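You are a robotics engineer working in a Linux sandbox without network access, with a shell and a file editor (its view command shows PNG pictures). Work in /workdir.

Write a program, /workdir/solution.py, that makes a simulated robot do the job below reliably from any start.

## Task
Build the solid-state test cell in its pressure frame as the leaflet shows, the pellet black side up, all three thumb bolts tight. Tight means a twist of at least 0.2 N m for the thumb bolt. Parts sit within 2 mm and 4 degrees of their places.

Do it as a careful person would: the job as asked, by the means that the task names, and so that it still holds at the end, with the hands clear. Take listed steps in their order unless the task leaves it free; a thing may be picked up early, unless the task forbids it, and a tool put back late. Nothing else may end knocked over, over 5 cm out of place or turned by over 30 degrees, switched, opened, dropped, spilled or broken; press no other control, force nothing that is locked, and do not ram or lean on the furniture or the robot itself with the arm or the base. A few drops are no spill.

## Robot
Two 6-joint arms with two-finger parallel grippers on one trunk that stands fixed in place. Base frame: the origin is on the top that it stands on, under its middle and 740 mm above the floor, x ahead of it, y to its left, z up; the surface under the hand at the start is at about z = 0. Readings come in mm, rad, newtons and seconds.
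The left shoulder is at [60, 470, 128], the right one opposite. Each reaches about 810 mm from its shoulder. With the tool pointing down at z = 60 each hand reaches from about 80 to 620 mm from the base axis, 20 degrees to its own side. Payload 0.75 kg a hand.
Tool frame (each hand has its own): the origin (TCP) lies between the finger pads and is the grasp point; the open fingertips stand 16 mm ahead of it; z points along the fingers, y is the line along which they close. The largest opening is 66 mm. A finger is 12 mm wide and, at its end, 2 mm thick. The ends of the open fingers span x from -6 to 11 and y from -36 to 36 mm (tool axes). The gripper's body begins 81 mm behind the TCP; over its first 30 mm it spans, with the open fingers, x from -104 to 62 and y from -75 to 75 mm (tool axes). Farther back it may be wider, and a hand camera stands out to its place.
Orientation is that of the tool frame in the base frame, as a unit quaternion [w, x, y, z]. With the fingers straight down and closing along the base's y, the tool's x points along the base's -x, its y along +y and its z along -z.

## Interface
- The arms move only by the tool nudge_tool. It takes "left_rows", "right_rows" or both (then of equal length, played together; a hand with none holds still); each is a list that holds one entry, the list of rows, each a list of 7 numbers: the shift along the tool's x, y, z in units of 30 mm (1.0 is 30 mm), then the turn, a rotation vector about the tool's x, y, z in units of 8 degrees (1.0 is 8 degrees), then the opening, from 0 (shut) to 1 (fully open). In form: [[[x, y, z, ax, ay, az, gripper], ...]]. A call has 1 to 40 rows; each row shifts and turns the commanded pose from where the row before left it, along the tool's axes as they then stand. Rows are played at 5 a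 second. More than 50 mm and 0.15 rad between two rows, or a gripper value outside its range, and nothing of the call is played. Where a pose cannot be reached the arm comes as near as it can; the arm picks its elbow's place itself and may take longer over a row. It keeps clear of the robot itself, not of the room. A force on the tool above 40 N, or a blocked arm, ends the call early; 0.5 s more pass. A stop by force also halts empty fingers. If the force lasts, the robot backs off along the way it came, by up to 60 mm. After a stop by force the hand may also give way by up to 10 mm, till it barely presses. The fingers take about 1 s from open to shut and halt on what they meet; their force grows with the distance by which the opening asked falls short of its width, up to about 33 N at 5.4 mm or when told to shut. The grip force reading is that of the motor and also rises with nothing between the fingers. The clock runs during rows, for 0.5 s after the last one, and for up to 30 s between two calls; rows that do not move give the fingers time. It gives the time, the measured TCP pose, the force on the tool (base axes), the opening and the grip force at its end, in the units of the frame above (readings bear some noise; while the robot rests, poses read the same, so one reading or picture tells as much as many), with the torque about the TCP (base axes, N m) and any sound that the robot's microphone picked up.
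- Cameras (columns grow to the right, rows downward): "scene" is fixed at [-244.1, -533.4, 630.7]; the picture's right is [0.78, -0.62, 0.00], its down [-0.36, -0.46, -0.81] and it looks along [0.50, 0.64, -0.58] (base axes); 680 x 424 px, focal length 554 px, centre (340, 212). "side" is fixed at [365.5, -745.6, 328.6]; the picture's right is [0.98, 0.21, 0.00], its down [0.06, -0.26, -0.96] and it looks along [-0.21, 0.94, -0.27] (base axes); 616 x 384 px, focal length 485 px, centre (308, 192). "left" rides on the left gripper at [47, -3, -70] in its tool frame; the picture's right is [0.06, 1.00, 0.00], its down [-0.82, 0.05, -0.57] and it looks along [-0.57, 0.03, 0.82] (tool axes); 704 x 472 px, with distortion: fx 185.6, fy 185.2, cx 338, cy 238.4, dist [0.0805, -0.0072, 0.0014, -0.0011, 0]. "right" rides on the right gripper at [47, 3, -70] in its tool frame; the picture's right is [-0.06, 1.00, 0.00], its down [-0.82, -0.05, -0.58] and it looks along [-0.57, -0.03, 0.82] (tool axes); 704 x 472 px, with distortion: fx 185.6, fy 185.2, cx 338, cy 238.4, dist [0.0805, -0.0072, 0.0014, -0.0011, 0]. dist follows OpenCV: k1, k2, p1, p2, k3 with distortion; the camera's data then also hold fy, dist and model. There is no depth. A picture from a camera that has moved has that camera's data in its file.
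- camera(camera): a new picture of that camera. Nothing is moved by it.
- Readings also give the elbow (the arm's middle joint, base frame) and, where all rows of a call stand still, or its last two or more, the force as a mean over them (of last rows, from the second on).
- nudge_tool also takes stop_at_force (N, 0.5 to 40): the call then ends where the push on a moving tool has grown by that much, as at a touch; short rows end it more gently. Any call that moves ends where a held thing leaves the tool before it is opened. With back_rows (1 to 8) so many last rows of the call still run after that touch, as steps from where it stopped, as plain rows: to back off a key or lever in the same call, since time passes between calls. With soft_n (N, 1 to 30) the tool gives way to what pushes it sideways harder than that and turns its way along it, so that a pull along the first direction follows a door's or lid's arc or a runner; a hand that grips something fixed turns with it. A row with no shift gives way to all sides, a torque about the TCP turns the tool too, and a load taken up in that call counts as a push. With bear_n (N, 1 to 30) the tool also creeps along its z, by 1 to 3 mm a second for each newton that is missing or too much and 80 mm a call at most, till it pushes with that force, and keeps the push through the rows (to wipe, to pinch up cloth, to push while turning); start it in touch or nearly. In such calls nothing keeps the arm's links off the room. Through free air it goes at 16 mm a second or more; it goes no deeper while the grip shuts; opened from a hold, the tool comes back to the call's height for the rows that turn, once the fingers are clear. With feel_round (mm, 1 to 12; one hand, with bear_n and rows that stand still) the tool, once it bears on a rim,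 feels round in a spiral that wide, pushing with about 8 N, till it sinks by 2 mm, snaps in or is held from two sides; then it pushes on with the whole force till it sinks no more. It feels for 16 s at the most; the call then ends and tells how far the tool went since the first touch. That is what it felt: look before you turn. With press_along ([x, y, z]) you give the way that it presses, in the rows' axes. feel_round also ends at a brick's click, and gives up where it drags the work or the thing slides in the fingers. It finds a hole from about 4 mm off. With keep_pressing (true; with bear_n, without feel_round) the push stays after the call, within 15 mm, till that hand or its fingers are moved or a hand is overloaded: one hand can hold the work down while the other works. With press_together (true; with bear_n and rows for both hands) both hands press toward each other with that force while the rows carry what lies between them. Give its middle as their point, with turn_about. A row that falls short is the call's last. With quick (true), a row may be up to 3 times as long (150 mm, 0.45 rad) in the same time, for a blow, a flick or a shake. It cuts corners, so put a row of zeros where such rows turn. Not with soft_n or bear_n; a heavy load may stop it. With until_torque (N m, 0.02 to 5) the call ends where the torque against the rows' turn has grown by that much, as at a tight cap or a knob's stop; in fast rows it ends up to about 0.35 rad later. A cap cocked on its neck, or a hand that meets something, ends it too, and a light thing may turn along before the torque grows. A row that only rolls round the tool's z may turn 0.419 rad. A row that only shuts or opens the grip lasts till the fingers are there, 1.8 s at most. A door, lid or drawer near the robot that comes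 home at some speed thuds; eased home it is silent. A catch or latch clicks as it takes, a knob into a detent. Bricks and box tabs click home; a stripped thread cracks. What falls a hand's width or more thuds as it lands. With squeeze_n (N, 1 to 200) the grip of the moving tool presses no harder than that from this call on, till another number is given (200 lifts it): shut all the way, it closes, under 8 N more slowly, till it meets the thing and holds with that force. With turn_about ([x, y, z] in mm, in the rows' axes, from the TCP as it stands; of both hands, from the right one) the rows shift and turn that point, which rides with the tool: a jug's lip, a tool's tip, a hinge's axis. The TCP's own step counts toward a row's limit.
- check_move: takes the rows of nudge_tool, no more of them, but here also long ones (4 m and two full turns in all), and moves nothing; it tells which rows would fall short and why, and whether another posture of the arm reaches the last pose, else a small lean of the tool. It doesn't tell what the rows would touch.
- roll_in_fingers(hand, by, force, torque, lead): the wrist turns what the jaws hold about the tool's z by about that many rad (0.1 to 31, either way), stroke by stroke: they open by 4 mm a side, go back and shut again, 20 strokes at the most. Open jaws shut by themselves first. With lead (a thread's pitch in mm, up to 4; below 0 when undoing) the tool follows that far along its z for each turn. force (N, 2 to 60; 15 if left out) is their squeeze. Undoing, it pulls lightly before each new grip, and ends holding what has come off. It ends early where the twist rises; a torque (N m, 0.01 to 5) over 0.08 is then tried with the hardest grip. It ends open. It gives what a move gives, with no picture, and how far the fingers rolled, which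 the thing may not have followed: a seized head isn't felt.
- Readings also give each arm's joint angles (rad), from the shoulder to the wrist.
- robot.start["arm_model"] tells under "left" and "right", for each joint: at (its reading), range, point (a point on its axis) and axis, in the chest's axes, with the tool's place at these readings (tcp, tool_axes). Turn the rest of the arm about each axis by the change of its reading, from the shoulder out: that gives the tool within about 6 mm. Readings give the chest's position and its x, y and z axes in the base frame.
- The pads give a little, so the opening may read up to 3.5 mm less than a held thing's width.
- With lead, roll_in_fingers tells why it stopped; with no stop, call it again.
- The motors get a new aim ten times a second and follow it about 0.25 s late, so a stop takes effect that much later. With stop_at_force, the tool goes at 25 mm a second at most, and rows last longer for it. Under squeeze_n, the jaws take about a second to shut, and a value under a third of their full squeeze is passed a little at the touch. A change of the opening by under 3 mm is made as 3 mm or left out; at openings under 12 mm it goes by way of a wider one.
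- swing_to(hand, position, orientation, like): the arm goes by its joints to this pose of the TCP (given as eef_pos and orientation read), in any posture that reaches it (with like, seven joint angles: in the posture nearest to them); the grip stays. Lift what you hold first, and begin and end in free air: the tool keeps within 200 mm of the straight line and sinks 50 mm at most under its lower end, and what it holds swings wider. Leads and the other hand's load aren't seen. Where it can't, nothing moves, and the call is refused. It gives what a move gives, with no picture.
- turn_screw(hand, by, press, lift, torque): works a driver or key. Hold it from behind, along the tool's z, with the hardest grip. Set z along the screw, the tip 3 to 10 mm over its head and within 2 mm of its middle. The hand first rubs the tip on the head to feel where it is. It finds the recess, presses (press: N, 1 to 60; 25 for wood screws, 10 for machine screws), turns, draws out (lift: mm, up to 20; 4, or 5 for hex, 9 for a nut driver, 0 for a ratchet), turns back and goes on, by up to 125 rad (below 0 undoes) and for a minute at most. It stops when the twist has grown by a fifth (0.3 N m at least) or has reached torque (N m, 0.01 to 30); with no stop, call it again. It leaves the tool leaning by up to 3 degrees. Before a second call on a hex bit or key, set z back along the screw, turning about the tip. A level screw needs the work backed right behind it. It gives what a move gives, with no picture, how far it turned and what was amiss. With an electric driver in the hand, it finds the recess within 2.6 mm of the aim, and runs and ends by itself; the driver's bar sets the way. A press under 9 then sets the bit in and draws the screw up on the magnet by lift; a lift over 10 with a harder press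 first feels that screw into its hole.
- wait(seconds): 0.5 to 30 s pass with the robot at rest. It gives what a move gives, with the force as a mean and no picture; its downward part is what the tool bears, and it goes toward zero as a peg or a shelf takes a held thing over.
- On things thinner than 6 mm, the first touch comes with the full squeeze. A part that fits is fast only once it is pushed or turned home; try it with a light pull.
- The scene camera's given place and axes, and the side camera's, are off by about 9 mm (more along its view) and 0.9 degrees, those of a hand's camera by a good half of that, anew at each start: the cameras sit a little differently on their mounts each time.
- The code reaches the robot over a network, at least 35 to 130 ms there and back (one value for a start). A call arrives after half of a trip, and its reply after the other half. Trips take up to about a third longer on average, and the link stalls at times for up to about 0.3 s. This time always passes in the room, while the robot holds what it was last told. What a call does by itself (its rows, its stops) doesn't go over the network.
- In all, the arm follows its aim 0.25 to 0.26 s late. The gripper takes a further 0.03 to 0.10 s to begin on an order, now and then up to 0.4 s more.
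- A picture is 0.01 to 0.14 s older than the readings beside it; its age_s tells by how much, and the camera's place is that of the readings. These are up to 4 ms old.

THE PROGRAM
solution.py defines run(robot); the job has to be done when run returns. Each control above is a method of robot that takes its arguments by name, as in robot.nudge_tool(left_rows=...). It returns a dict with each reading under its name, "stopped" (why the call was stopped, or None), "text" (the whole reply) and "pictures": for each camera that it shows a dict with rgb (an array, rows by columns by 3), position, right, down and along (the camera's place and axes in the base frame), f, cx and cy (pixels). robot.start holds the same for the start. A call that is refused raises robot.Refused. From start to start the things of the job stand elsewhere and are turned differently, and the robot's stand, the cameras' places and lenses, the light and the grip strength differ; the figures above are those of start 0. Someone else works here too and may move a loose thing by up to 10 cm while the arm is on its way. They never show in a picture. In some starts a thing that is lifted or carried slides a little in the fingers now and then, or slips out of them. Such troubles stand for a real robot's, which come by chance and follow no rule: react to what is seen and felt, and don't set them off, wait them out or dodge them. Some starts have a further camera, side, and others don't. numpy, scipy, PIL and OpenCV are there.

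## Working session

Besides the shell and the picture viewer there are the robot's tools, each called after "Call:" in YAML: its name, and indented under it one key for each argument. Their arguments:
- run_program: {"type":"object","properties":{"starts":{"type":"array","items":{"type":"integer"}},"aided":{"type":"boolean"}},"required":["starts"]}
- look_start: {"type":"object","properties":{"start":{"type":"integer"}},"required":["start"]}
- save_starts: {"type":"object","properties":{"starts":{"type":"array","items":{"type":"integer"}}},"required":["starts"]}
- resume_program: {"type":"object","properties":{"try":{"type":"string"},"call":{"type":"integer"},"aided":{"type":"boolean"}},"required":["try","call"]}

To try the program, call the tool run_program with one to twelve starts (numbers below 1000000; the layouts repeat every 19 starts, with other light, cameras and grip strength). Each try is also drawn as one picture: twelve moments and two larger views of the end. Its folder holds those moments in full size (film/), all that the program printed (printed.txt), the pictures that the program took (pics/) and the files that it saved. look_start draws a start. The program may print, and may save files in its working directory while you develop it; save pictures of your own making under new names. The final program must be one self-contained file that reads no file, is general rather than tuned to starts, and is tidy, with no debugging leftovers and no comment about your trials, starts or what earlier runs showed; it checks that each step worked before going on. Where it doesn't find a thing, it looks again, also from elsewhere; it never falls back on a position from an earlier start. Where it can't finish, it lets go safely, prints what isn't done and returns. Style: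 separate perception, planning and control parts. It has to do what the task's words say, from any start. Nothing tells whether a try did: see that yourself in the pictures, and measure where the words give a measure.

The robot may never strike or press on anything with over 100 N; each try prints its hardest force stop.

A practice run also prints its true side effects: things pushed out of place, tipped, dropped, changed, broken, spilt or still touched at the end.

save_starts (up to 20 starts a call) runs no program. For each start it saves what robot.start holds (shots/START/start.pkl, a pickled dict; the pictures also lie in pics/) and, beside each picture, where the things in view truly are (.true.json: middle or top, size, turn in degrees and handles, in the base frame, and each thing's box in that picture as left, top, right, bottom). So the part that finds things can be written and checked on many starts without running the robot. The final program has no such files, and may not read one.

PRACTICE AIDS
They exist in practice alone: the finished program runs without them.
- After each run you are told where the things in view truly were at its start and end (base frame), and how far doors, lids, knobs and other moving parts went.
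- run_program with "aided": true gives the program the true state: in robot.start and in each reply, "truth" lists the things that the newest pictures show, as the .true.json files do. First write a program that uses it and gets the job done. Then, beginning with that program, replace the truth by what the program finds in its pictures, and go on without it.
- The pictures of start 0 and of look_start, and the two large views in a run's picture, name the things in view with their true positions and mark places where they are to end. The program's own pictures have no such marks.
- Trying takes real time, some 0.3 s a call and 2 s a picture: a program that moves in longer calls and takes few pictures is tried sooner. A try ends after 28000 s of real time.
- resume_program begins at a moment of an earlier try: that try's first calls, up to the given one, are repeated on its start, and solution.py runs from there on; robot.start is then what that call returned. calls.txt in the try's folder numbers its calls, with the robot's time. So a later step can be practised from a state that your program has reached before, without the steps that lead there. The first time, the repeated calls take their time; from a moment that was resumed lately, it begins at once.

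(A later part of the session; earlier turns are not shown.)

```bash
cd /workdir; cat src/70_planning.py src/75_transfers.py
```

```text
# =====================================================================
# Planning: clearances, grips and routes
# =====================================================================

PINCH = np.array([2.8, 0.0, 12.0])          # the point of the tool that lies on a held part's axis
OPEN = 66.0


class Hull:
    def __init__(self, corners):
        self.corners = np.array(corners, float)
        self.planes = np.unique(ConvexHull(self.corners).equations.round(3), axis=0)

    def distance(self, points):
        return float((points @ self.planes[:, :3].T + self.planes[:, 3]).max(axis=1).min(initial=200.0))


def box(xs, ys, zs):
    return Hull([(x, y, z) for x in xs for y in ys for z in zs])


FINGER = Hull(np.vstack([FINGER_HULL, [[-27.0, 10.0, -48.0], [27.0, 10.0, -48.0]]]))
HAND = [box((-28, 28), (-75, 75), (-100, -72)), box((-32, 32), (-45, 45), (-230, -100)),
        box((-104, 0), (-25, 25), (-150, -81)),
        Hull([(x, y, z) for x, z in ((28, -76), (55, -64), (64, -78), (62, -86), (28, -100)) for y in (-16, 16)])]
HAND_CORNERS = np.vstack([hull.corners for hull in HAND])


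def finger_clearance(tool, opening, cloud):
    local = tool.local(cloud)
    local[:, 1] = np.abs(local[:, 1]) - opening / 2
    return FINGER.distance(local[(np.abs(local) < 110).all(axis=1)])


def arm_clearance(kinematics, tool, cloud):
    """Of the gripper's body and the forearm, from the cloud and from the table."""
    elbow, wrist, _, _ = kinematics.chain(kinematics.inverse(tool))
    share = np.clip((cloud - wrist) @ (elbow - wrist) / kinematics.fore ** 2, 0, 1)
    forearm = np.linalg.norm(cloud - wrist - share[:, None] * (elbow - wrist), axis=1).min() - 45.0
    local = tool.local(cloud)
    local = local[(np.abs(local - [-35, 0, -150]) < [130, 135, 140]).all(axis=1)]
    return min([forearm, tool.apply(HAND_CORNERS)[:, 2].min()] + [hull.distance(local) for hull in HAND])


class Hold:
    """A part in the fingers, with its pose in the tool's frame."""

    def __init__(self, thing, pose, support, taken_at):
        self.thing, self.kind, self.pose = thing, thing.kind, pose
        self.support, self.taken_at = support, taken_at

    def clearance(self, tool, cloud):
        part, shape = tool @ self.pose, self.kind.shape
        local = part.local(cloud)
        beside = np.hypot(local[:, 0], local[:, 1]) - shape.radius
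        return min(part.p[2], np.maximum(beside, np.maximum(-local[:, 2], local[:, 2] - shape.height)).min())


def yaw_and_lean(tool):
    yaw = np.arctan2(-tool.R[0, 1], tool.R[1, 1])
    return yaw, np.arctan2(tool.R[:, 2] @ heading(yaw), -tool.R[2, 2])


def pinching(point, yaw, lean):
    """The tool's pose with its pinch at a point."""
    axes = tool_axes(yaw, lean)
    return Pose(point - axes @ PINCH, axes)


def gripping(kind, place, yaw, lean):
    """The tool's pose when it holds a part that stands at a place.

    A hand that leans far takes it higher up, to keep its camera off the table, and with the very tips."""
    tips = np.clip(56.0 * np.sin(lean) - 94.0 * np.cos(lean) + 6.0, kind.tips, max(kind.tips, kind.shape.height - 3.5))
    short = np.clip(0.8 * (lean / DEG - 60.0), 0.0, 3.0 + 0.12 * kind.width)
    return pinching(place + UP * (tips + 4.0 * np.cos(lean) + 4.5 * abs(np.sin(lean))) - short * heading(yaw), yaw, lean)


def straight(a, b, step=6.0):
    """Poses along the straight way from a to b, without a itself."""
    change = a.change_to(b)
    count = int(max(np.linalg.norm(change[:3]), 200 * np.linalg.norm(change[3:])) / step) + 1
    return [a.varied(change * (i + 1) / count) for i in range(count)]


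class Planner:
    """Plans for one arm. A stance is the wrist's bearing, reach and height, and the tool's twist and lean."""

    def __init__(self, calibration, world):
        self.calibration, self.kinematics, self.world = calibration, calibration.kinematics, world

    def reaches(self, tool, margin=0.0):
        return self.kinematics.allows(self.calibration.angles_for(tool), margin)

    def bearing(self, point):
        return np.arctan2(*(point - self.kinematics.shoulder)[1::-1])

    def stance(self, tool):
        wrist = tool.p - self.kinematics.hand * tool.R[:, 2]
        yaw, lean = yaw_and_lean(tool)
        bearing = self.bearing(wrist)
        return np.array([bearing, apart(wrist, self.kinematics.shoulder), wrist[2], wrap(yaw - bearing), lean])

    def tool_at(self, stance):
        bearing, reach, height, twist, lean = stance
        axes = tool_axes(bearing + twist, lean)
        wrist = at_height(self.kinematics.shoulder + reach * heading(bearing), height)
        return Pose(wrist + self.kinematics.hand * axes[:, 2], axes)

    def clearance(self, tool, opening, cloud, hold=None):
        least = min(finger_clearance(tool, opening, cloud), arm_clearance(self.kinematics, tool, cloud), tool.p[2] - 16)
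        return least if hold is None else min(least, hold.clearance(tool, cloud))

    def raised(self, tool, height):
        """The stance with the TCP at least at this height, drawn in as far as the arm's length demands."""
        stance = self.stance(tool.shifted(UP * max(0.0, height - tool.p[2])))
        rise = stance[2] - self.kinematics.shoulder[2]
        stance[1] = min(stance[1], np.sqrt(max(596.0 ** 2 - rise ** 2, 200.0 ** 2)))
        return stance

    def leg(self, a, b):
        count = int(np.abs((b - a) * [550, 1, 1, 130, 220]).max() / 12) + 1
        return [self.tool_at(a + (b - a) * (i + 1) / count) for i in range(count)]

    def route(self, start, goal, opening, hold=None):
        """Legs (lists of tool poses) from start to goal that keep clear of everything, or None."""
        cloud = self.world.cloud([] if hold is None else [hold.thing])
        ends = [(tool, min(self.clearance(tool, opening, cloud, hold), 18.0) - 1.0) for tool in (start, goal)]

        def clear(tool):
            needed = min([18.0] + [own + 0.15 * max(0.0, apart(tool.p, end.p) - 15) for end, own in ends])
            return self.reaches(tool, -0.02) and self.clearance(tool, opening, cloud, hold) >= needed

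        first, last = self.stance(start), self.stance(goal)
        for ways in chain(self.detours(start, goal), self.side_steps(first, last, clear)):
            stances = [first] + ways + [last]
            legs = [self.leg(a, b) for a, b in zip(stances, stances[1:]) if np.abs(a - b).max() > 1e-3]
            if all(clear(tool) for leg in legs for tool in leg):
                return legs
        return None

    def detours(self, start, goal):
        yield []
        low = max(start.p[2], goal.p[2])
        heights = [low] + [height for height in range(60, 340, 30) if height > low + 10]
        for height in heights:
            yield [self.raised(start, height), self.raised(goal, height)]
        for height in heights[len(heights) // 2:]:
            a, b = self.raised(start, height), self.raised(goal, height)
            for reach in (330.0, 230.0):
                yield [a, np.r_[a[0], reach, height + 200, a[3], 0.0], np.r_[b[0], reach, height + 200, b[3], 0.0], b]

    def side_steps(self, first, last, clear):
        """Ways that leave one stance and enter the other from the side, for where the arm can't rise over things."""
        steps = [np.array([turn, -inward, rise, 0.0, 0.0])
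                 for turn, inward, rise in product((0.0, 0.2, -0.2, 0.45, -0.45), (0.0, 70.0, 160.0), (0.0, 50.0, 110.0, 190.0))]
        outs, ins = ([end + step for step in steps if all(map(clear, self.leg(end, end + step)))] for end in (first, last))

        def length(ways):
            return np.linalg.norm(np.diff([first, *ways, last], axis=0) * [450, 1, 0.5, 0, 0], axis=1).sum()

        for ways in sorted(product(outs, ins), key=length)[:400]:
            if all(map(clear, self.leg(*ways)[::3])):
                yield list(ways)

    def grips(self, kind, place, leans, rise, opening, cloud, yaws=None):
        """Ways (cost, yaw, lean) to hold a part at a place and to come there from rise mm above, the best first."""
        found, facing = [], self.bearing(place)
        near = cloud[np.linalg.norm(cloud[:, :2] - place[:2], axis=1) < 450]
        if yaws is None:        # they include the one that reaches farthest past the end of the shoulder's turn
            yaws = np.sign(self.kinematics.shoulder[1]) * (np.pi / 2 - TURN_INWARD) + np.arange(24) * 15 * DEG
        for lean in leans:
            for yaw in yaws:
                tool = gripping(kind, place, yaw, lean)
                above = tool.shifted(UP * rise)
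                if not (self.reaches(tool, 0.012) and self.reaches(above, 0.012)):
                    continue
                fingers = finger_clearance(tool, opening, near)
                rest = min(arm_clearance(self.kinematics, pose, near) for pose in (tool, above))
                if fingers > 2.0 and rest > 5.0:
                    cost = (3.0 * abs(lean) + 0.15 * abs(wrap(yaw - facing)) + 0.1 * max(0.0, 10 - fingers)
                            + 0.04 * max(0.0, 30 - rest) + self.strain(above))
                    found.append((cost, yaw, lean))
        return sorted(found)

    def strain(self, tool):
        """Grows near the ends of the arm's reach and turn."""
        a = self.calibration.angles_for(tool)
        to_limit = min(a[0] - self.kinematics.low[0], self.kinematics.high[0] - a[0])
        return 2.0 * max(0.0, 0.75 - a[2]) + 8.0 * max(0.0, 0.04 - to_limit)

    def viewpoints(self, point, distance, count, opening, hold=None):
        """Tool poses, well apart, from which the camera has a point in its free view."""
        cloud, found = self.world.cloud([] if hold is None else [hold.thing]), []
        sight = self.calibration.mount.p + distance * np.array([-0.12, 0.0, 1.0])
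        for lean in np.array([0, 20, 35, 50]) * DEG:
            for twist in np.array([0, 75, -75, 35, -35, 110, -110, 150, -150]) * DEG:
                axes = tool_axes(self.bearing(point) + twist, lean)
                tool = Pose(point - axes @ sight, axes)
                if (len(found) < count and all(abs(wrap(twist - other)) > 60 * DEG for other, _ in found)
                        and self.reaches(tool, 0.03) and self.clearance(tool, opening, cloud, hold) > 25):
                    found.append((twist, tool))
        return [tool for _, tool in sorted(found, key=lambda view: view[0])]

    def base_views(self):
        """Tool poses round the base, in postures that differ enough to tell the joints' errors apart."""
        base, cloud, views = self.world.base.p, self.world.cloud(), []
        for twist, lean, height in ((70, 0, 130), (120, 15, 90), (40, -20, 110), (-20, 30, 70), (-40, 0, 100),
                                    (-70, 0, 60), (-120, 15, 150)):
            yaw, lean = self.bearing(base) + twist * DEG, lean * DEG
            stance = self.stance(pinching(base + UP * height + heading(yaw) * (20 - height * np.tan(lean)), yaw, lean))
            stance[0] = np.clip(stance[0], self.kinematics.low[0] + 0.06, self.kinematics.high[0] - 0.06)
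            low = self.tool_at(stance)
            tools = (self.tool_at(self.raised(low, low.p[2] + up) * [1, 0.98, 1, 1, 1]) for up in range(0, 150, 20))
            views += list(islice((t for t in tools if self.reaches(t, 0.03) and self.clearance(t, OPEN, cloud) > 30), 1))
        return views

    def overview(self, round_):
        """Tool poses high over this arm's half of the table; each round has other ones."""
        side, shift = np.sign(self.kinematics.shoulder[1]), np.array([-30.0, 30.0, 10.0, 25.0, 0.0]) * [0, 1, -0.7][round_]
        views = np.array([(280, 130, 235, -10, 35), (300, 170, 220, 0, 0), (190, 160, 220, -10, 0),
                          (110, 190, 220, -135, 20), (140, 270, 220, -170, 0), (110, 330, 220, -185, 28),
                          (210, 420, 220, 10, 0), (340, 420, 220, 0, 12), (340, 290, 240, 0, 30)]) + shift
        tools = [Pose([x, side * y, z], tool_axes(side * yaw * DEG, lean * DEG)) for x, y, z, yaw, lean in views]
        return [tool for tool in tools if self.reaches(tool, 0.02)]

    @property
    def parking(self):
        return self.tool_at(np.array([0.2 * np.sign(self.kinematics.shoulder[1]), 230.0, 470.0, 0.0, 0.0]))


@dataclass
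class Transfer:
    """One arm takes a part with one yaw and sets it down at a place with another, at the same lean."""

    cost: float
    arm: object
    thing: Thing
    lean: float
    take_yaw: float
    put_yaw: float
    place: Pose


LEANS = np.array([0, 4, -4, 8, -8, 12, -12, 16, -16, 20, -20, 25, 30, 35, 40, 45, 50, 54, 58, 61, 63, 65, 66, 67, 68, 69, 70]) * DEG
HOVER = 18.0


def fitting_leans(kind):
    """The leans with which the fingers can put a part into the frame."""
    most = {PELLET: 8, RING: 12, PLATE: 25, SLEEVE: 50, BOLT: 50}.get(kind.shape, 25)
    return LEANS[np.abs(LEANS) < (most + 0.5) * DEG]


def spread(kind):
    """The opening with which the fingers go round a part."""
    return min(kind.width + 16.0, OPEN)


def lift_off(kind):
    """How far the hand rises to get its fingers off a part, or the part out of its holder."""
    return max(kind.shape.height - kind.tips + 14.0, 35.0)


def carrying(tool, hold, place):
    """The pose nearest to the tool's own with which the held part stands upright at a place."""
    part = tool @ hold.pose
    axes = rotation(np.cross(part.R[:, 2], UP)) @ tool.R
    if hold.kind is Kinds.plate and place.p[2] > BASE_TOP:
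        axes = rot_z(wrap(place.yaw - part.yaw, 120 * DEG)) @ axes
    return Pose(place.p - axes @ hold.pose.p, axes)


def has_way(transfer, over):
    """The arm can carry the part from above where it stands to this point."""
    thing, kind = transfer.thing, transfer.thing.kind
    grip = gripping(kind, thing.pose.p, transfer.take_yaw, transfer.lean)
    return transfer.arm.planner.route(grip.shifted(UP * lift_off(kind)), gripping(kind, over, transfer.put_yaw, transfer.lean),
                                      kind.width, Hold(thing, grip.inverse() @ thing.pose, 1.0, grip)) is not None


def plan_transfer(arms, world, thing, place, leans):
    """The best way to carry a part to a place in the frame or on the table, or None."""
    kind, best, in_frame = thing.kind, None, place.p[2] > 1.0
    rise = max(kind.entry - kind.seat + HOVER if in_frame else HOVER, kind.shape.height - kind.tips + 10.0)
    around_part = world.cloud([thing] + [t for t in world.things if t.fitted and apart(t.pose.p, thing.pose.p) < 5])
    around_place = world.cloud([thing] + [t for t in world.things if t.fitted and apart(t.pose.p, place.p) < 5])
    at, over = at_height(place.p, kind.release * in_frame), at_height(place.p, kind.entry * in_frame + HOVER)
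    for lean in leans:
        if best is not None and best.cost < 6.0 * abs(lean):
            break
        for arm in arms:
            takes = arm.planner.grips(kind, thing.pose.p, [lean], lift_off(kind), spread(kind), around_part)
            for take_cost, take_yaw, _ in takes if kind is Kinds.plate else takes[:1]:
                yaws = None
                if kind is Kinds.plate and in_frame:
                    yaws = take_yaw + place.yaw - thing.pose.yaw + np.array([0, 120, 240]) * DEG
                for put_cost, put_yaw, _ in arm.planner.grips(kind, at, [lean], rise, spread(kind), around_place, yaws)[:1]:
                    transfer = Transfer(take_cost + put_cost, arm, thing, lean, take_yaw, put_yaw, place)
                    if (best is None or transfer.cost < best.cost) and has_way(transfer, over):
                        best = transfer
    return best


def plan_fetch(arms, world, thing, place):
    """A way to carry a part to a free spot on the table from which it can go on to its place, or None."""
    kind, cloud = thing.kind, world.cloud([thing])
    if kind is Kinds.bolt or not any(arm.planner.grips(kind, thing.pose.p, LEANS, 35.0, spread(kind), cloud) for arm in arms):
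        return None
    spots = [np.array([x, y, 0.0]) for x in range(130, 425, 25) for y in range(-400, 401, 25)]
    spots = [spot for spot in spots if np.linalg.norm(cloud[:, :2] - spot[:2], axis=1).min() > kind.shape.radius + 35
             and apart(spot, thing.pose.p) > 30]
    for spot in sorted(spots, key=lambda spot: apart(spot, thing.pose.p) + 0.3 * apart(spot, place.p)):
        before, thing.pose = thing.pose, Pose(spot, thing.pose.R)
        onward = plan_transfer(arms, world, thing, place, fitting_leans(kind)[:7])
        thing.pose = before
        fetch = onward and plan_transfer(arms, world, thing, Pose(spot), LEANS)
        if fetch:
            return fetch
    return None


HUB = np.array([0.0, 0.0, 12.0])            # the point of the tool that lies on a turned bolt's axis
BOLT_TIGHT = 9.5                            # height of a tight bolt's tip


@dataclass
class Strokes:
    """An arm turns a bolt's head from the first yaw down to the last, again and again."""

    arm: object
    bolt: Thing
    lean: float
    first: float
    last: float

    def tool(self, yaw):
        axes = tool_axes(yaw, self.lean)
        height = BOLT_TIGHT + Kinds.bolt.tips + 4.0 * np.cos(self.lean) + 4.5 * np.sin(self.lean)
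        return Pose(at_height(self.bolt.pose.p, height) - axes @ HUB, axes)

    def arc(self, start, end):
        return [self.tool(yaw) for yaw in np.linspace(start, end, int(abs(end - start) / 0.125) + 2)[1:]]


def plan_strokes(arms, world, bolt):
    """The widest strokes, with the least lean, that an arm has room for; or None."""
    cloud, twists = world.cloud([bolt]), np.arange(-160, 161, 10) * DEG
    for lean in np.array([0, 8, 15, 20, 25, 30, 35]) * DEG:
        found = []
        for arm in arms:
            planner, probe = arm.planner, Strokes(arm, bolt, lean, 0.0, 0.0)
            yaws = planner.bearing(bolt.pose.p) + twists
            room = [planner.reaches(tool, 0.02) and planner.reaches(tool.shifted(UP * 25), 0.02)
                    and arm_clearance(arm.kinematics, tool, cloud) > 12 and finger_clearance(tool, 38.0, cloud) > 1.5
                    for tool in map(probe.tool, yaws)]
            for count in range(10, 20 if lean == 0 else 15):
                for i in range(len(yaws) - count + 1):
                    if all(room[i:i + count]):
                        middle = yaws[i:i + count].mean()
                        cost = 10 * planner.strain(probe.tool(middle)) + 0.3 * abs(middle - yaws.mean()) - count
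                        found.append((cost, Strokes(arm, bolt, lean, yaws[i + count - 1], yaws[i])))
        if found:
            return min(found, key=lambda option: option[0])[1]
    return None
```

```bash
cd /workdir; cat src/80_control.py src/85_scout.py
```

```text
# =====================================================================
# Control: moving the soft arms
# =====================================================================

class Link:
    """The robot and its latest readings."""

    def __init__(self, robot):
        self.robot, self.readings = robot, robot.start

    def call(self, name, **arguments):
        try:
            reply = getattr(self.robot, name)(**arguments)
        except self.robot.Refused as refusal:
            raise Trouble("%s was refused: %s" % (name, refusal))
        if "left_eef_pos" in reply:
            self.readings = reply
        return reply


class Arm:
    """Each joint rests anywhere within a friction band about its aim, so the aim is set off to make up for it."""

    SAG = np.array([0.0, -1.88, -1.8, -9.0, -7.0, 0.0]) * TICK          # per N m of the arm's weight
    BAND = np.array([2.8, 2.2, 4.4, 0.6, 0.2, 2.2]) * TICK
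    LEARNING = np.array([0.4, 0.4, 0.4, 0.2, 0.2, 0.3])
    STUCK = np.array([1.5, 0.9, 1.3, 0.0, 0.0, 3.0]) * TICK               # a joint this near is left alone

    def __init__(self, link, side, world):
        self.link, self.side, start = link, side, link.readings
        self.kinematics = Kinematics(start["arm_model"][side], np.array(start["chest position"]))
        mount = self.kinematics.forward(self.angles).inverse() @ camera_pose(start["pictures"][side])
        self.calibration = Calibration(self.kinematics, mount)
        self.planner = Planner(self.calibration, world)
        world.robot.append((ARM_FOOT, Pose(at_height(self.kinematics.shoulder, 0.0))))
        self.aimed, self.bias = self.angles, np.zeros(6)
        self.grip, self.hold = OPEN, None

    def reading(self, name):
        return self.link.readings[self.side + "_" + name]

    @property
    def angles(self):
        """The joint readings, refined by the finer reading of the TCP."""
        a = np.array(self.reading("joint angles"))[JOINTS] * self.kinematics.signs
        tcp = self.kinematics.forward(a).p
        slopes = self.kinematics.jacobian(a, tcp)[:3]
        return a + slopes.T @ np.linalg.solve(slopes @ slopes.T + 400.0 ** 2 * np.eye(3), self.reading("eef_pos") - tcp)

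    @property
    def tool(self):
        return self.calibration.tool(self.angles)

    @property
    def opening(self):
        return self.reading("opening")

    def look(self):
        data = self.link.call("camera", camera=self.side)["pictures"][self.side]
        picture = Picture(data, self.angles, self.tool, self.calibration.mount, self.opening)
        picture.mask_fingers()
        return picture

    def aim(self, goal, way):
        """The aim that brings the joints to goal when they come the given way (-1 to 1 each)."""
        weight = self.kinematics.weight_torque(goal)
        band = self.BAND + [0.0, 0.8 * TICK * abs(weight[1]), 0.0, 0.0, 0.0, 0.0]
        aim = goal + self.SAG * weight + band * way + self.bias
        aim[0] = np.clip(aim[0], self.kinematics.low[0], self.kinematics.high[0])
        return aim

    def joints_for(self, tool):
        goal = self.calibration.angles_for(tool)
        if goal is None:
            raise Trouble("a pose is out of the %s arm's reach" % self.side)
        return goal

    def swing(self, aim):
        pose = self.kinematics.forward(aim)
        reply = self.link.call("swing_to", hand=self.side, position=pose.p.tolist(),
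                               orientation=np.roll(Rotation.from_matrix(pose.R).as_quat(), 1).tolist(),
                               like=np.insert(aim * self.kinematics.signs, 2, 0.0).tolist())
        self.aimed = aim
        self.check(reply)

    def play(self, aims, **options):
        for first in range(0, len(aims), 40):
            rows, pose = [], self.kinematics.forward(self.aimed)
            for aim in aims[first:first + 40]:
                step = pose.inverse() @ self.kinematics.forward(aim)
                rows.append(np.r_[step.p / 30, rotation_vector(step.R) / (8 * DEG), self.grip / OPEN].tolist())
                pose, self.aimed = pose @ step, aim
            self.check(self.link.call("nudge_tool", **{self.side + "_rows": [rows]}, **options))

    def check(self, reply):
        if reply["stopped"] or "out of reach" in reply["text"]:
            self.aimed = self.aim(self.angles, 0.0)
            raise Trouble("the %s arm was stopped: %s" % (self.side, reply["stopped"] or "out of reach"))

    def paced(self, path, speed):
        """Joint angles for each row along a path of joint angles, starting and ending gently."""
        poses = [self.kinematics.forward(a) for a in path]
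        changes = np.array([a.change_to(b) for a, b in zip(poses, poses[1:])])
        lengths = np.max([np.linalg.norm(changes[:, :3], axis=1), 250 * np.linalg.norm(changes[:, 3:], axis=1),
                          250 * np.abs(np.diff(path, axis=0)).max(axis=1)], axis=0)
        marks = np.r_[0.0, np.cumsum(lengths + 1e-6)]
        steps = np.ones(1) * speed / 5 * 0.35
        while steps.sum() < marks[-1]:
            count = np.arange(len(steps) + 1)
            steps = speed / 5 * np.minimum(0.35 * (1 + np.minimum(count, count[::-1])), 1.0)
        places = np.cumsum(steps) / steps.sum() * marks[-1]
        return np.array([np.interp(places, marks, joint) for joint in np.transpose(path)]).T

    def follow(self, legs, speed):
        """Along legs of tool poses, at speed mm a second."""
        goals = [self.angles]
        for leg in legs:
            goals += list(self.paced([goals[-1]] + [self.joints_for(tool) for tool in leg], speed))
        aims = [self.aim(goal, np.clip((goal - before) / TICK, -1, 1)) for before, goal in zip(goals, goals[1:])]
        self.play(aims)
        self.swing(aims[-1])

    def travel(self, goal):
        legs = self.planner.route(self.tool, goal, self.opening, self.hold)
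        if legs is None:
            raise Trouble("no clear way for the %s arm" % self.side)
        if legs:
            self.follow(legs, 150.0 if self.hold is None else 120.0)

    def glide(self, goal, speed=50.0):
        self.follow([straight(self.tool, goal)], speed)

    def rise(self, height):
        """Straight up, as far as the arm reaches."""
        way = list(takewhile(lambda tool: self.planner.reaches(tool, -0.05), straight(self.tool, self.tool.shifted(UP * height), 3.0)))
        if way and height > 0.5:
            self.follow([way], 50.0)

    def relax(self):
        """Stops pressing on whatever the hand touches."""
        self.swing(self.aim(self.angles, 0.0))

    def step(self, tool, point=PINCH, press=0.0, learn=True):
        """One short move that brings a point of the tool to where that pose has it, pressing down with press N.

        The wrist, which has little friction, makes up for the joints that are left alone."""
        goal, now = self.joints_for(tool), self.angles
        slopes = self.kinematics.jacobian(goal, tool.apply(point))[:3]
        way = np.sign(goal - now) * (np.abs(goal - now) > self.STUCK)
        left = (goal - now) * (way == 0)
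        goal -= left
        wrist = slopes[:, 3:5]
        goal[3:5] += np.linalg.solve(wrist.T @ wrist + 40.0 ** 2 * np.eye(2), wrist.T @ (slopes @ left))
        torque = -1e-3 * press * slopes[2]
        if press:
            way[1:3] = np.sign(torque[1:3])
        self.swing(self.aim(goal, way) - self.SAG * torque)
        if learn:
            self.bias += self.LEARNING * np.abs(way) * np.clip(goal - self.angles, -4 * TICK, 4 * TICK)

    def miss(self, tool, point):
        return self.tool.apply(point) - tool.apply(point)

    def settle(self, tool, tolerance, point=PINCH, tries=7, height_tolerance=1.3):
        """Corrects until the given point of the tool is where that pose has it."""
        for _ in range(tries):
            miss = self.miss(tool, point)
            if np.hypot(miss[0], miss[1]) < tolerance and abs(miss[2]) < height_tolerance:
                return
            if np.linalg.norm(miss) > 12.0:
                raise Trouble("the %s hand is held back by something" % self.side)
            self.step(tool, point)

    def lower(self, tool, point, stride=1.3):
        """Down to a pose in short steps, or until something bears the hand. Returns the height that is left."""
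        pressing, free = 0.0, [0.5]
        while True:
            height, force = self.miss(tool, point)[2], self.reading("force")[2]
            if height < 0.4 or pressing > 10.0 or (pressing >= 3.0 and force - np.median(free) > 3.5):
                return height
            drop = min(stride, height) if not pressing else 0.3
            self.step(tool.shifted(UP * (height - drop)), point, pressing, learn=False)
            sunk = height - self.miss(tool, point)[2]
            if sunk < 0.45:
                pressing += 1.5
            else:
                pressing = max(0.0, pressing - 1.5 * sunk)
                free.append(self.reading("force")[2])

    def set_fingers(self, opening, squeeze=200.0):
        self.grip = float(np.clip(opening, 0.0, OPEN))
        self.play([self.aimed] * (2 if self.grip else 6), squeeze_n=squeeze)

    @property
    def gripped(self):
        """The fingers stand as wide as the held part."""
        return self.hold is not None and -4.0 < self.opening - self.hold.kind.width < 1.5

    def turn(self, way, torque):
        """Along tool poses about an upright axis. True if a twist of this many N m ended it."""
        goals = [self.joints_for(tool) for tool in way]
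        aims = [self.aim(goal, np.clip((goal - before) / TICK, -1, 1)) for before, goal in zip([self.angles] + goals, goals)]
        try:
            self.play(aims, until_torque=torque)
        except Trouble:
            if "torque" not in (self.link.readings["stopped"] or ""):
                raise
            return True
        if abs(wrap(yaw_and_lean(self.tool)[0] - yaw_and_lean(way[-1])[0])) < 0.15:
            return False
        self.relax()
        return True


# =====================================================================
# Control: looking for things
# =====================================================================

SURE = 0.5          # a search has found its thing from this support on


def make_room(arms, working=None):
    """Parks every arm but the working one."""
    for arm in arms:
        if arm is not working and np.linalg.norm(arm.tool.p - arm.planner.parking.p) > 60:
            arm.travel(arm.planner.parking)


class Scout:
    """Moves the hand cameras about, and keeps the world and the arms' calibrations up to date."""

    def __init__(self, arms, world):
        self.arms, self.world, self.taken = arms, world, []

    def visit(self, arm, tools):
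        make_room(self.arms, arm)
        if arm.hold is None and arm.grip < OPEN:
            arm.set_fingers(OPEN)
        pictures = []
        for tool in tools:
            if arm.planner.route(arm.tool, tool, arm.opening, arm.hold) is not None:
                arm.travel(tool)
                pictures.append(arm.look())
        return pictures

    def survey(self):
        """Finds everything on the table, and the arms' errors."""
        for arm in self.arms:
            self.see_fingers(arm)
        for round_ in range(3):
            for arm in self.arms:
                self.taken += [(arm.calibration, picture) for picture in self.visit(arm, arm.planner.overview(round_))]
            self.take_stock()
            if len(self.world.things) == len(LEAFLET_STEPS) and LEAFLET in self.world.fixtures:
                break
        if self.world.base is None or RACK not in self.world.fixtures:
            raise Trouble("the frame's base or the rack can't be found")
        for arm in reversed(self.arms):
            self.taken += [(arm.calibration, picture) for picture in self.visit(arm, arm.planner.base_views())]
        self.calibrate(8.0, 3.0)
        for thing in self.world.things:
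            self.confirm(self.pictures, thing)
        self.taken = []

    @property
    def pictures(self):
        return [picture for _, picture in self.taken]

    def see_fingers(self, arm):
        for opening in (40.0, OPEN):
            arm.set_fingers(opening)
            picture = arm.look()
            fit = find_fingertips(picture)
            if fit.support > 0.6:
                arm.calibration.note_fingers(picture, fit)
        calibrate([arm.calibration], Pose(CENTRE))

    def calibrate(self, *searches):
        """Sights the base anew in all pictures, ever more narrowly, and fits the arms' errors to that."""
        for reach in searches:
            for arm in self.arms:
                arm.calibration.base_sightings = []
            blockers = self.world.blockers(self.world.base.p, [BASE])
            for calibration, picture in self.taken:
                fit = fit_pose(picture, BASE, self.world.base, [0.6 * reach] * 3 + [0.015 + 0.0015 * reach] * 3, reach, blockers)
                if fit.support > 0.7 and fit.support * fit.points > 60:
                    calibration.note_base(picture, fit)
            self.solve()

    def solve(self):
        self.world.move_base(calibrate([arm.calibration for arm in self.arms], self.world.base))
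        for calibration, picture in self.taken:
            picture.tool, picture.mount = calibration.tool(picture.angles), calibration.mount
            picture.mask_fingers()

    def take_stock(self):
        world, pictures = self.world, self.pictures
        if world.base is None:
            for picture, fit in spot_base(pictures):
                self.taken[pictures.index(picture)][0].note_base(picture, fit)
                world.move_base(fit.pose)
            if world.base is None:
                return
            self.solve()
        self.calibrate(35.0, 15.0, 5.0)
        world.move_base(orient(pictures, world.base, 90 * DEG, [(SOCKET, place) for place in BOLT_PLACES]))
        for holder, contents in CONTENTS.items():
            fit = Fit(None) if holder in world.fixtures else search(pictures, holder, TABLE, world.solids())
            if fit.support > SURE:
                pose = orient(pictures, fit.pose, 180 * DEG, [(kind.shape, place) for kind, place in contents])
                world.fixtures[holder] = pose
                world.things += [Thing(kind, pose @ Pose(place), holder) for kind, place in contents]
        fit = search_leaflet(pictures, world.solids([LEAFLET]))
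        if fit.support > SURE:
            world.fixtures[LEAFLET] = fit.pose
        for kind in LOOSE:
            if not any(thing.kind is kind for thing in world.things):
                fit = search(pictures, kind.shape, TABLE, world.solids())
                if fit.support > SURE:
                    world.things.append(Thing(kind, fit.pose))

    def confirm(self, pictures, thing):
        fit = recognise(pictures, thing.kind.shape, thing.pose, self.world.solids([thing]))
        if fit.support > SURE:
            thing.pose = fit.pose
        return fit.support > SURE

    def look_round(self, point, distance, count):
        """Pictures of the place round a point, by the arm that has the better views."""
        arms = [arm for arm in self.arms if arm.hold is not None] or self.arms
        views = [(arm, arm.planner.viewpoints(point, distance, count, OPEN, arm.hold)) for arm in arms]
        arm, tools = max(views, key=lambda view: len(view[1]) - apart(view[0].tool.p, point) / 1000)
        return self.visit(arm, tools)

    def search_rounds(self, point):
        """Ever more pictures and wider regions round a point."""
        pictures = self.look_round(at_height(point, 20.0), 230.0, 3)
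        yield pictures, around(point, 150.0)
        for round_ in range(2):
            for arm in self.arms:
                pictures = pictures + self.visit(arm, arm.planner.overview(round_))
            yield pictures, TABLE

    def find_base(self):
        world = self.world
        for pictures, region in self.search_rounds(world.base.p):
            fit = search(pictures, BASE, region, world.solids([BASE] + [thing for thing in world.things if thing.fitted]))
            if fit.support > SURE:
                world.move_base(Pose(fit.pose.p, rot_z(world.base.yaw + wrap(fit.pose.yaw - world.base.yaw, 90 * DEG))))
                return
        raise Trouble("the base can't be found again")

    def find(self, thing):
        """Looks for a part that was moved or has fallen."""
        for pictures, region in self.search_rounds(thing.pose.p):
            if thing.holder is not None:
                self.follow_holder(pictures, thing.holder, region)
            if self.confirm(pictures, thing) or self.find_upright(pictures, thing, region):
                return
        raise Trouble("the %s can't be found standing upright" % thing.kind.name)

    def follow_holder(self, pictures, holder, region):
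        world, before = self.world, self.world.fixtures[holder]
        fit = search(pictures, holder, region, world.solids([holder] + [t for t in world.things if t.holder is holder]))
        if fit.support > SURE and apart(fit.pose.p, before.p) > 5.0:
            world.move_holder(holder, Pose(fit.pose.p, rot_z(before.yaw + wrap(fit.pose.yaw - before.yaw, 180 * DEG))))

    def find_upright(self, pictures, thing, region):
        solids = self.world.solids([thing])
        floors = {0.0} | {float(round(pose.p[2] + shape.height)) for shape, pose in solids if isinstance(shape, Slab)
                          or apart(pose.p, self.world.base.p) < 5}
        fit = best_of(search(pictures, thing.kind.shape, region, solids, floor) for floor in floors)
        if fit.support > SURE:
            thing.pose, thing.holder = fit.pose, None
        return fit.support > SURE
```

```bash
cd /workdir; cat src/90_job.py
```

```text
# =====================================================================
# Control: handling the parts
# =====================================================================

SEEKING = [(0, 0), (0, 0), (1, 0), (-1, 0), (0, 1), (0, -1), (0, 0), (1.2, 1.2), (-1.2, -1.2), (1.2, -1.2), (-1.2, 1.2)]


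class Fitter:
    """Takes parts and puts them down, watching each move with the hand's camera."""

    def __init__(self, scout):
        self.scout, self.arms, self.world = scout, scout.arms, scout.world

    def sight(self, arm, thing, reach):
        picture = arm.look()
        fit = see_loose(picture, thing, self.world, reach)
        if fit.support < 0.4 or (reach > 5 and fit.support < 0.7 and LOOKS[thing.kind.shape].likeness([picture], fit.pose) < 0.15):
            raise Missing(thing)
        thing.pose = fit.pose
        return fit

    def take(self, transfer):
        arm, thing, kind = transfer.arm, transfer.thing, transfer.thing.kind

        def grip(height=0.0):
            return gripping(kind, thing.pose.p + UP * height, transfer.take_yaw, transfer.lean)

        self.scout.visit(arm, [])
        arm.travel(grip(lift_off(kind)))
        self.sight(arm, thing, 15.0 if thing.holder is None else 8.0)
        arm.set_fingers(spread(kind))
        arm.follow([straight(arm.tool, grip(lift_off(kind))), straight(grip(lift_off(kind)), grip(2.0))], 50.0)
        arm.settle(grip(0.5), 1.0, tries=4)
        self.sight(arm, thing, 3.0)
        arm.settle(grip(), 0.7, height_tolerance=0.7 if kind.shape.height < 10 else 1.3)
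        arm.set_fingers(0.0, kind.squeeze)
        support = self.sight(arm, thing, 3.0).support
        arm.hold = Hold(thing, arm.tool.inverse() @ thing.pose, support, arm.tool)
        if not arm.gripped:
            arm.hold = None
            raise Missing(thing)
        arm.rise(lift_off(kind))

    def watch_hold(self, arm):
        """A picture, in which the held part is measured anew."""
        if not arm.gripped:
            raise Trouble("the %s has left the fingers" % arm.hold.kind.name)
        picture = arm.look()
        fit = see_held(picture, arm.hold, self.world)
        if fit.support > 0.45:
            arm.hold.pose = picture.tool.inverse() @ fit.pose
        return picture

    def watch_from_above(self, arm, over):
        """Measures the part that is held over a place. A bolt is moved aside for that: its tip doesn't show over a hole."""
        hold, pictures = arm.hold, []
        if hold.kind is not Kinds.bolt:
            return self.watch_hold(arm)
        arm.rise(over.p[2] - (arm.tool @ hold.pose).p[2])
        tool = carrying(arm.tool, hold, over)
        for side in (13.0, -13.0):
            arm.glide(tool.shifted(side * tool.R[:, 1]))
            pictures.append(self.watch_hold(arm))
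        hold.pose = see_bolt_tip(pictures, hold.pose)
        arm.glide(carrying(arm.tool, hold, over))
        return pictures[-1]

    def watch_frame(self, picture, hold=None):
        """The base as this picture has it."""
        base = see_base(picture, self.world, hold)
        if base is not None:
            self.world.move_base(base)
        return base or self.world.base

    def watch_mate(self, picture, base, kind, hold=None):
        """Measures the fitted part that centres a kind of part anew. False if it doesn't show."""
        for mate in self.world.fitted(kind.mate):
            fit = see_fitted(picture, mate, base, self.world, hold, 0.6)
            if fit.support < 0.5 or fit.points < 25:
                return False
            mate.fitted = settled(base.inverse() @ fit.pose, mate.fitted.p[2])
        return True

    def aim_point(self, picture, hold, spot):
        """Where in this picture the held part has to enter the frame."""
        base = self.watch_frame(picture, hold)
        self.watch_mate(picture, base, hold.kind, hold)
        for mate in self.world.fitted(hold.kind.mate):
            spot = mate.fitted.apply(spot)
        return base @ Pose(at_height(spot, hold.kind.entry))

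    def insert(self, transfer, spot):
        arm, thing, kind = transfer.arm, transfer.thing, transfer.thing.kind
        over = self.world.base @ Pose(at_height(spot, kind.entry + HOVER))
        arm.travel(gripping(kind, over.p, transfer.put_yaw, transfer.lean))
        thing.bound_for = spot
        entry = self.seek(arm, over, kind.entry - kind.release, lambda picture: self.aim_point(picture, arm.hold, spot))
        self.let_go(arm)
        if not self.check_seat(thing, [arm.look()], self.world.base.local(entry.p)):
            raise Missing(thing)

    def seek(self, arm, over, depth, find_entry):
        """Lowers the held part into its place, trying a little to each side where it stands on a rim."""
        hold, kind = arm.hold, arm.hold.kind
        picture = self.watch_from_above(arm, over)
        for count, offset in enumerate(SEEKING):
            if kind is Kinds.bolt and count % 3 == 1:
                picture = self.watch_from_above(arm, over)
            entry = find_entry(picture)
            aside = rot_z(yaw_and_lean(arm.tool)[0]) @ np.r_[offset, 0.0] * kind.play
            self.feed(arm, carrying(arm.tool, hold, entry.shifted(aside)), depth)
            picture = self.watch_hold(arm)
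            left = depth + (picture.tool @ hold.pose).p[2] - entry.p[2]
            if left < min(3.0, 0.55 * depth) and (kind is not Kinds.pellet or self.drop_in(arm)):
                return entry
        raise Trouble("the %s won't go in" % kind.name)

    def feed(self, arm, tool, depth):
        """From just above a pose down by depth, or until the held part meets something."""
        point = arm.hold.pose.p
        arm.rise(-arm.miss(tool, point)[2] + 2.0)
        arm.glide(tool.shifted(UP * 3.0), 30.0)
        arm.settle(tool.shifted(UP * 2.5), 0.5 * arm.hold.kind.play, point)
        if depth > 14.0:
            mouth = 8.0 if depth < 40.0 else 18.0
            if arm.lower(tool.shifted(-UP * mouth), point) > 2.0:
                return
            if depth > 40.0:
                arm.glide(tool.shifted(-UP * (depth - 10.0)), 30.0)
            if arm.lower(tool.shifted(-UP * (depth - 4.0)), point, 2.5) > 2.0:
                return
        arm.lower(tool.shifted(-UP * (depth + 2.5 * (arm.hold.kind is not Kinds.pellet))), point)

    def drop_in(self, arm):
        """Lets the pellet fall down the bore, and feels for it. The fingertips have no more room there."""
        arm.relax()
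        arm.set_fingers(arm.opening + 3.4)
        arm.set_fingers(0.0, arm.hold.kind.squeeze)
        return not arm.gripped

    def let_go(self, arm):
        thing, kind = arm.hold.thing, arm.hold.kind
        thing.pose, thing.holder = settled(arm.tool @ arm.hold.pose), None
        if arm.gripped:
            arm.relax()
            arm.set_fingers(kind.width + 10.0)
        arm.hold = None
        arm.rise(lift_off(kind))
        arm.set_fingers(OPEN)

    def check_seat(self, thing, pictures, place):
        """True if the part sits at its place in the frame; looks from elsewhere too, if these pictures leave a doubt."""
        thing.fitted = Pose(at_height(place, thing.kind.seat))
        self.world.move_base(self.world.base)
        if not any(self.seated(picture, thing) for picture in pictures):
            seen = [self.seated(picture, thing) for picture in self.scout.look_round(thing.pose.p, 170.0, 3)]
            if sum(seen) <= len(seen) / 2:
                thing.fitted = None
        return thing.fitted is not None

    def seated(self, picture, thing):
        base = self.watch_frame(picture)
        mate_shows = self.watch_mate(picture, base, thing.kind)
        if thing.kind is Kinds.pellet:
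            return mate_shows
        fit = see_fitted(picture, thing, base, self.world, slack=2.0)
        found = base.inverse() @ fit.pose
        if fit.support < 0.45 or apart(found.p, thing.bound_for) > 2.8 or found.tilt > 4 * DEG:
            return False
        thing.fitted = settled(found, thing.kind.seat)
        return True

    def set_down(self, arm, place, yaw, lean, depth=0.0):
        """Puts the held part down outside the frame, where it sinks by depth into a holder."""
        hold, entry = arm.hold, place.shifted(UP * depth)
        arm.travel(gripping(hold.kind, entry.p + UP * HOVER, yaw, lean))
        if depth:
            self.seek(arm, entry.shifted(UP * HOVER), depth, lambda picture: entry)
        else:
            self.watch_hold(arm)
            self.feed(arm, carrying(arm.tool, hold, entry), 0.0)
        self.let_go(arm)
        hold.thing.pose = settled(hold.thing.pose, place.p[2])

    def put_back(self, arm):
        hold, thing, holder = arm.hold, arm.hold.thing, arm.hold.thing.holder
        over_frame = BASE.distance(self.world.base.local((arm.tool @ hold.pose).p)[None, :2])[0] < 0
        arm.rise(max(thing.kind.entry + HOVER - (arm.tool @ hold.pose).p[2], 5.0) if over_frame else 15.0)
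        place = settled(hold.taken_at @ hold.pose, thing.pose.p[2]) if thing.kind is Kinds.bolt else thing.pose
        self.set_down(arm, place, *yaw_and_lean(hold.taken_at), RACK.height - place.p[2] if holder is RACK else 0.0)
        thing.holder, thing.bound_for = holder, None


class Turner:
    """Runs a bolt down stroke by stroke, then tightens it."""

    SNUG, TIGHT = 0.12, 0.36        # N m; the reading holds some friction beside the bolt's 0.2

    def __init__(self, fitter, strokes):
        self.fitter, self.world = fitter, fitter.world
        self.strokes, self.arm, self.bolt = strokes, strokes.arm, strokes.bolt

    def tighten(self):
        arm, strokes = self.arm, self.strokes
        self.fitter.scout.visit(arm, [])
        arm.travel(strokes.tool(strokes.first).shifted(UP * 25))
        self.watch()
        arm.set_fingers(38.0)
        arm.glide(strokes.tool(strokes.first).shifted(UP * 1.5))
        for count in range(int(60.0 / (strokes.first - strokes.last))):
            self.take_hold(10.0, watch=count % 4 == 0)
            snug = arm.turn(strokes.arc(strokes.first, strokes.last), self.SNUG)
            self.go_back()
            if snug and self.torque_up():
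                break
        else:
            raise Trouble("a thumb bolt turns but doesn't get tight")
        arm.set_fingers(44.0)
        arm.rise(25.0)
        arm.set_fingers(OPEN)
        if self.watch() > BOLT_TIGHT + 2.5:
            raise Trouble("a thumb bolt is tight before it is down")

    def watch(self):
        """Measures the bolt's head anew; returns the height of its tip."""
        picture = self.arm.look()
        base = self.fitter.watch_frame(picture)
        fit = fit_pose(picture, BOLT, self.bolt.pose, [1.0, 1.0, 2.5, 0.002, 0.002, 0.001], 4.0,
                       self.world.blockers(self.bolt.pose.p, [self.bolt]))
        if fit.support > 0.5:
            self.bolt.pose = fit.pose
            self.bolt.fitted = Pose(at_height(self.bolt.fitted.p, base.local(fit.pose.p)[2]))
        return self.bolt.fitted.p[2]

    def take_hold(self, squeeze, watch):
        arm, strokes = self.arm, self.strokes
        if watch:
            self.watch()
        arm.settle(strokes.tool(strokes.first), 0.8, HUB, 4)
        arm.set_fingers(0.0, squeeze)
        if not -4.0 < arm.opening - Kinds.bolt.width < 1.5:
            raise Trouble("the fingers have missed a thumb bolt's head")

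    def go_back(self):
        arm, strokes = self.arm, self.strokes
        arm.set_fingers(36.0)
        if strokes.lean:
            yaw = strokes.first + wrap(yaw_and_lean(arm.tool)[0] - strokes.first)
            arm.follow([strokes.arc(yaw, strokes.first)], 170.0)
        else:
            arm.step(strokes.tool(strokes.first), HUB, learn=False)

    def torque_up(self):
        """Turns on in short steps with a hard grip. True once the twist is high enough."""
        arm, strokes, yaw, twist = self.arm, self.strokes, self.strokes.first, 0.0
        self.take_hold(25.0, watch=True)
        while twist < self.TIGHT and yaw > strokes.first - 0.9:
            yaw -= 0.02 if twist > 0.15 else 0.04
            arm.step(strokes.tool(yaw), HUB, 4.0, learn=False)
            twist = arm.reading("moment")[2]
        arm.relax()
        if twist < self.TIGHT:
            self.go_back()
        return twist >= self.TIGHT


# =====================================================================
# The job
# =====================================================================

class Job:
    TRIES = 7

    def __init__(self, robot):
        self.world, link = World(), Link(robot)
        self.arms = [Arm(link, side, self.world) for side in ("left", "right")]
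        self.scout = Scout(self.arms, self.world)
        self.fitter = Fitter(self.scout)
        self.to_fit, self.to_tighten = list(LEAFLET_STEPS), len(BOLT_PLACES)

    def build(self):
        self.scout.survey()
        self.put_far_places_first()
        while self.to_fit:
            self.persist(self.fit, *self.to_fit[0])
            print("fitted:", self.to_fit.pop(0)[0].name)
        for bolt in self.world.fitted(BOLT):
            self.persist(self.tighten, bolt)
            self.to_tighten -= 1
            print("tight: thumb bolt")
        make_room(self.arms)

    def put_far_places_first(self):
        """The places farthest from the rack get the first choice of sleeves and bolts."""
        rack, kinds = self.world.base.local(self.world.fixtures[RACK].p), [kind for kind, _ in self.to_fit]
        self.to_fit.sort(key=lambda step: (kinds.index(step[0]), -apart(step[1], rack)))

    def persist(self, step, *arguments):
        """Repeats a step, setting things right in between, until it tells that it is done."""
        trouble = None
        for _ in range(self.TRIES):
            try:
                if trouble is not None:
                    trouble, last = None, trouble
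                    self.recover(last)
                if step(*arguments):
                    return
            except Trouble as new:
                trouble = new
                print("trouble:", trouble)
        raise trouble or Trouble("a step doesn't come to an end")

    def fit(self, kind, spot):
        """Fits a part, or first brings it to where it is easier to take. True once it is fitted."""
        world, place = self.world, self.world.base @ Pose(at_height(spot, kind.seat))
        if any(thing.kind is kind and apart(thing.fitted.p, spot) < 10 for thing in world.fitted(kind.shape)):
            return True
        things = [thing for thing in world.things if thing.kind is kind and thing.fitted is None]
        if not things:
            raise Trouble("no %s was found" % kind.name)
        plans = [plan_transfer(self.arms, world, thing, place, fitting_leans(kind)) for thing in things]
        transfer = min(filter(None, plans), key=lambda plan: plan.cost, default=None)
        if transfer is None:
            fetch = plan_fetch(self.arms, world, things[0], place)
            if fetch is not None:
                self.fitter.take(fetch)
                self.fitter.set_down(fetch.arm, fetch.place, fetch.put_yaw, fetch.lean)
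                return False
            transfer = plan_transfer(self.arms, world, things[0], place, LEANS[LEANS < 46 * DEG])
        if transfer is None:
            raise Trouble("no arm can bring the %s to its place" % kind.name)
        self.fitter.take(transfer)
        self.fitter.insert(transfer, spot)
        return True

    def tighten(self, bolt):
        strokes = plan_strokes(self.arms, self.world, bolt)
        if strokes is None:
            raise Trouble("no arm has room to turn a thumb bolt")
        Turner(self.fitter, strokes).tighten()
        return True

    def recover(self, trouble):
        lost = self.free_hands()
        if isinstance(trouble, Missing):
            lost = trouble.what
        if lost is BASE:
            self.scout.find_base()
        elif lost is not None:
            if lost.bound_for is None or isinstance(trouble, Missing) or not self.fitter.check_seat(lost, [], lost.bound_for):
                lost.bound_for = None
                self.scout.find(lost)

    def free_hands(self):
        """Puts back what the hands hold and lifts them clear. Returns a part that has slipped out, if any."""
        lost = None
        for arm in self.arms:
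            arm.relax()
            if arm.gripped:
                self.fitter.put_back(arm)
            elif arm.hold is not None:
                lost = arm.hold.thing
                lost.pose, arm.hold = settled(arm.tool @ arm.hold.pose, lost.pose.p[2]), None
            if arm.tool.p[2] < 190.0:
                arm.set_fingers(min(arm.opening + 10.0, OPEN))
                arm.rise(35.0)
        return lost

    def give_up(self, trouble):
        try:
            self.free_hands()
            make_room(self.arms)
        except Trouble as further:
            print("trouble:", further)
        undone = ["fit the " + kind.name for kind, _ in self.to_fit] + ["tighten a thumb bolt"] * self.to_tighten
        print("Stopped because %s. Not done: %s." % (trouble, ", ".join(undone) or "clear the hands"))


def run(robot):
    job = Job(robot)
    try:
        job.build()
    except Trouble as trouble:
        job.give_up(trouble)
```

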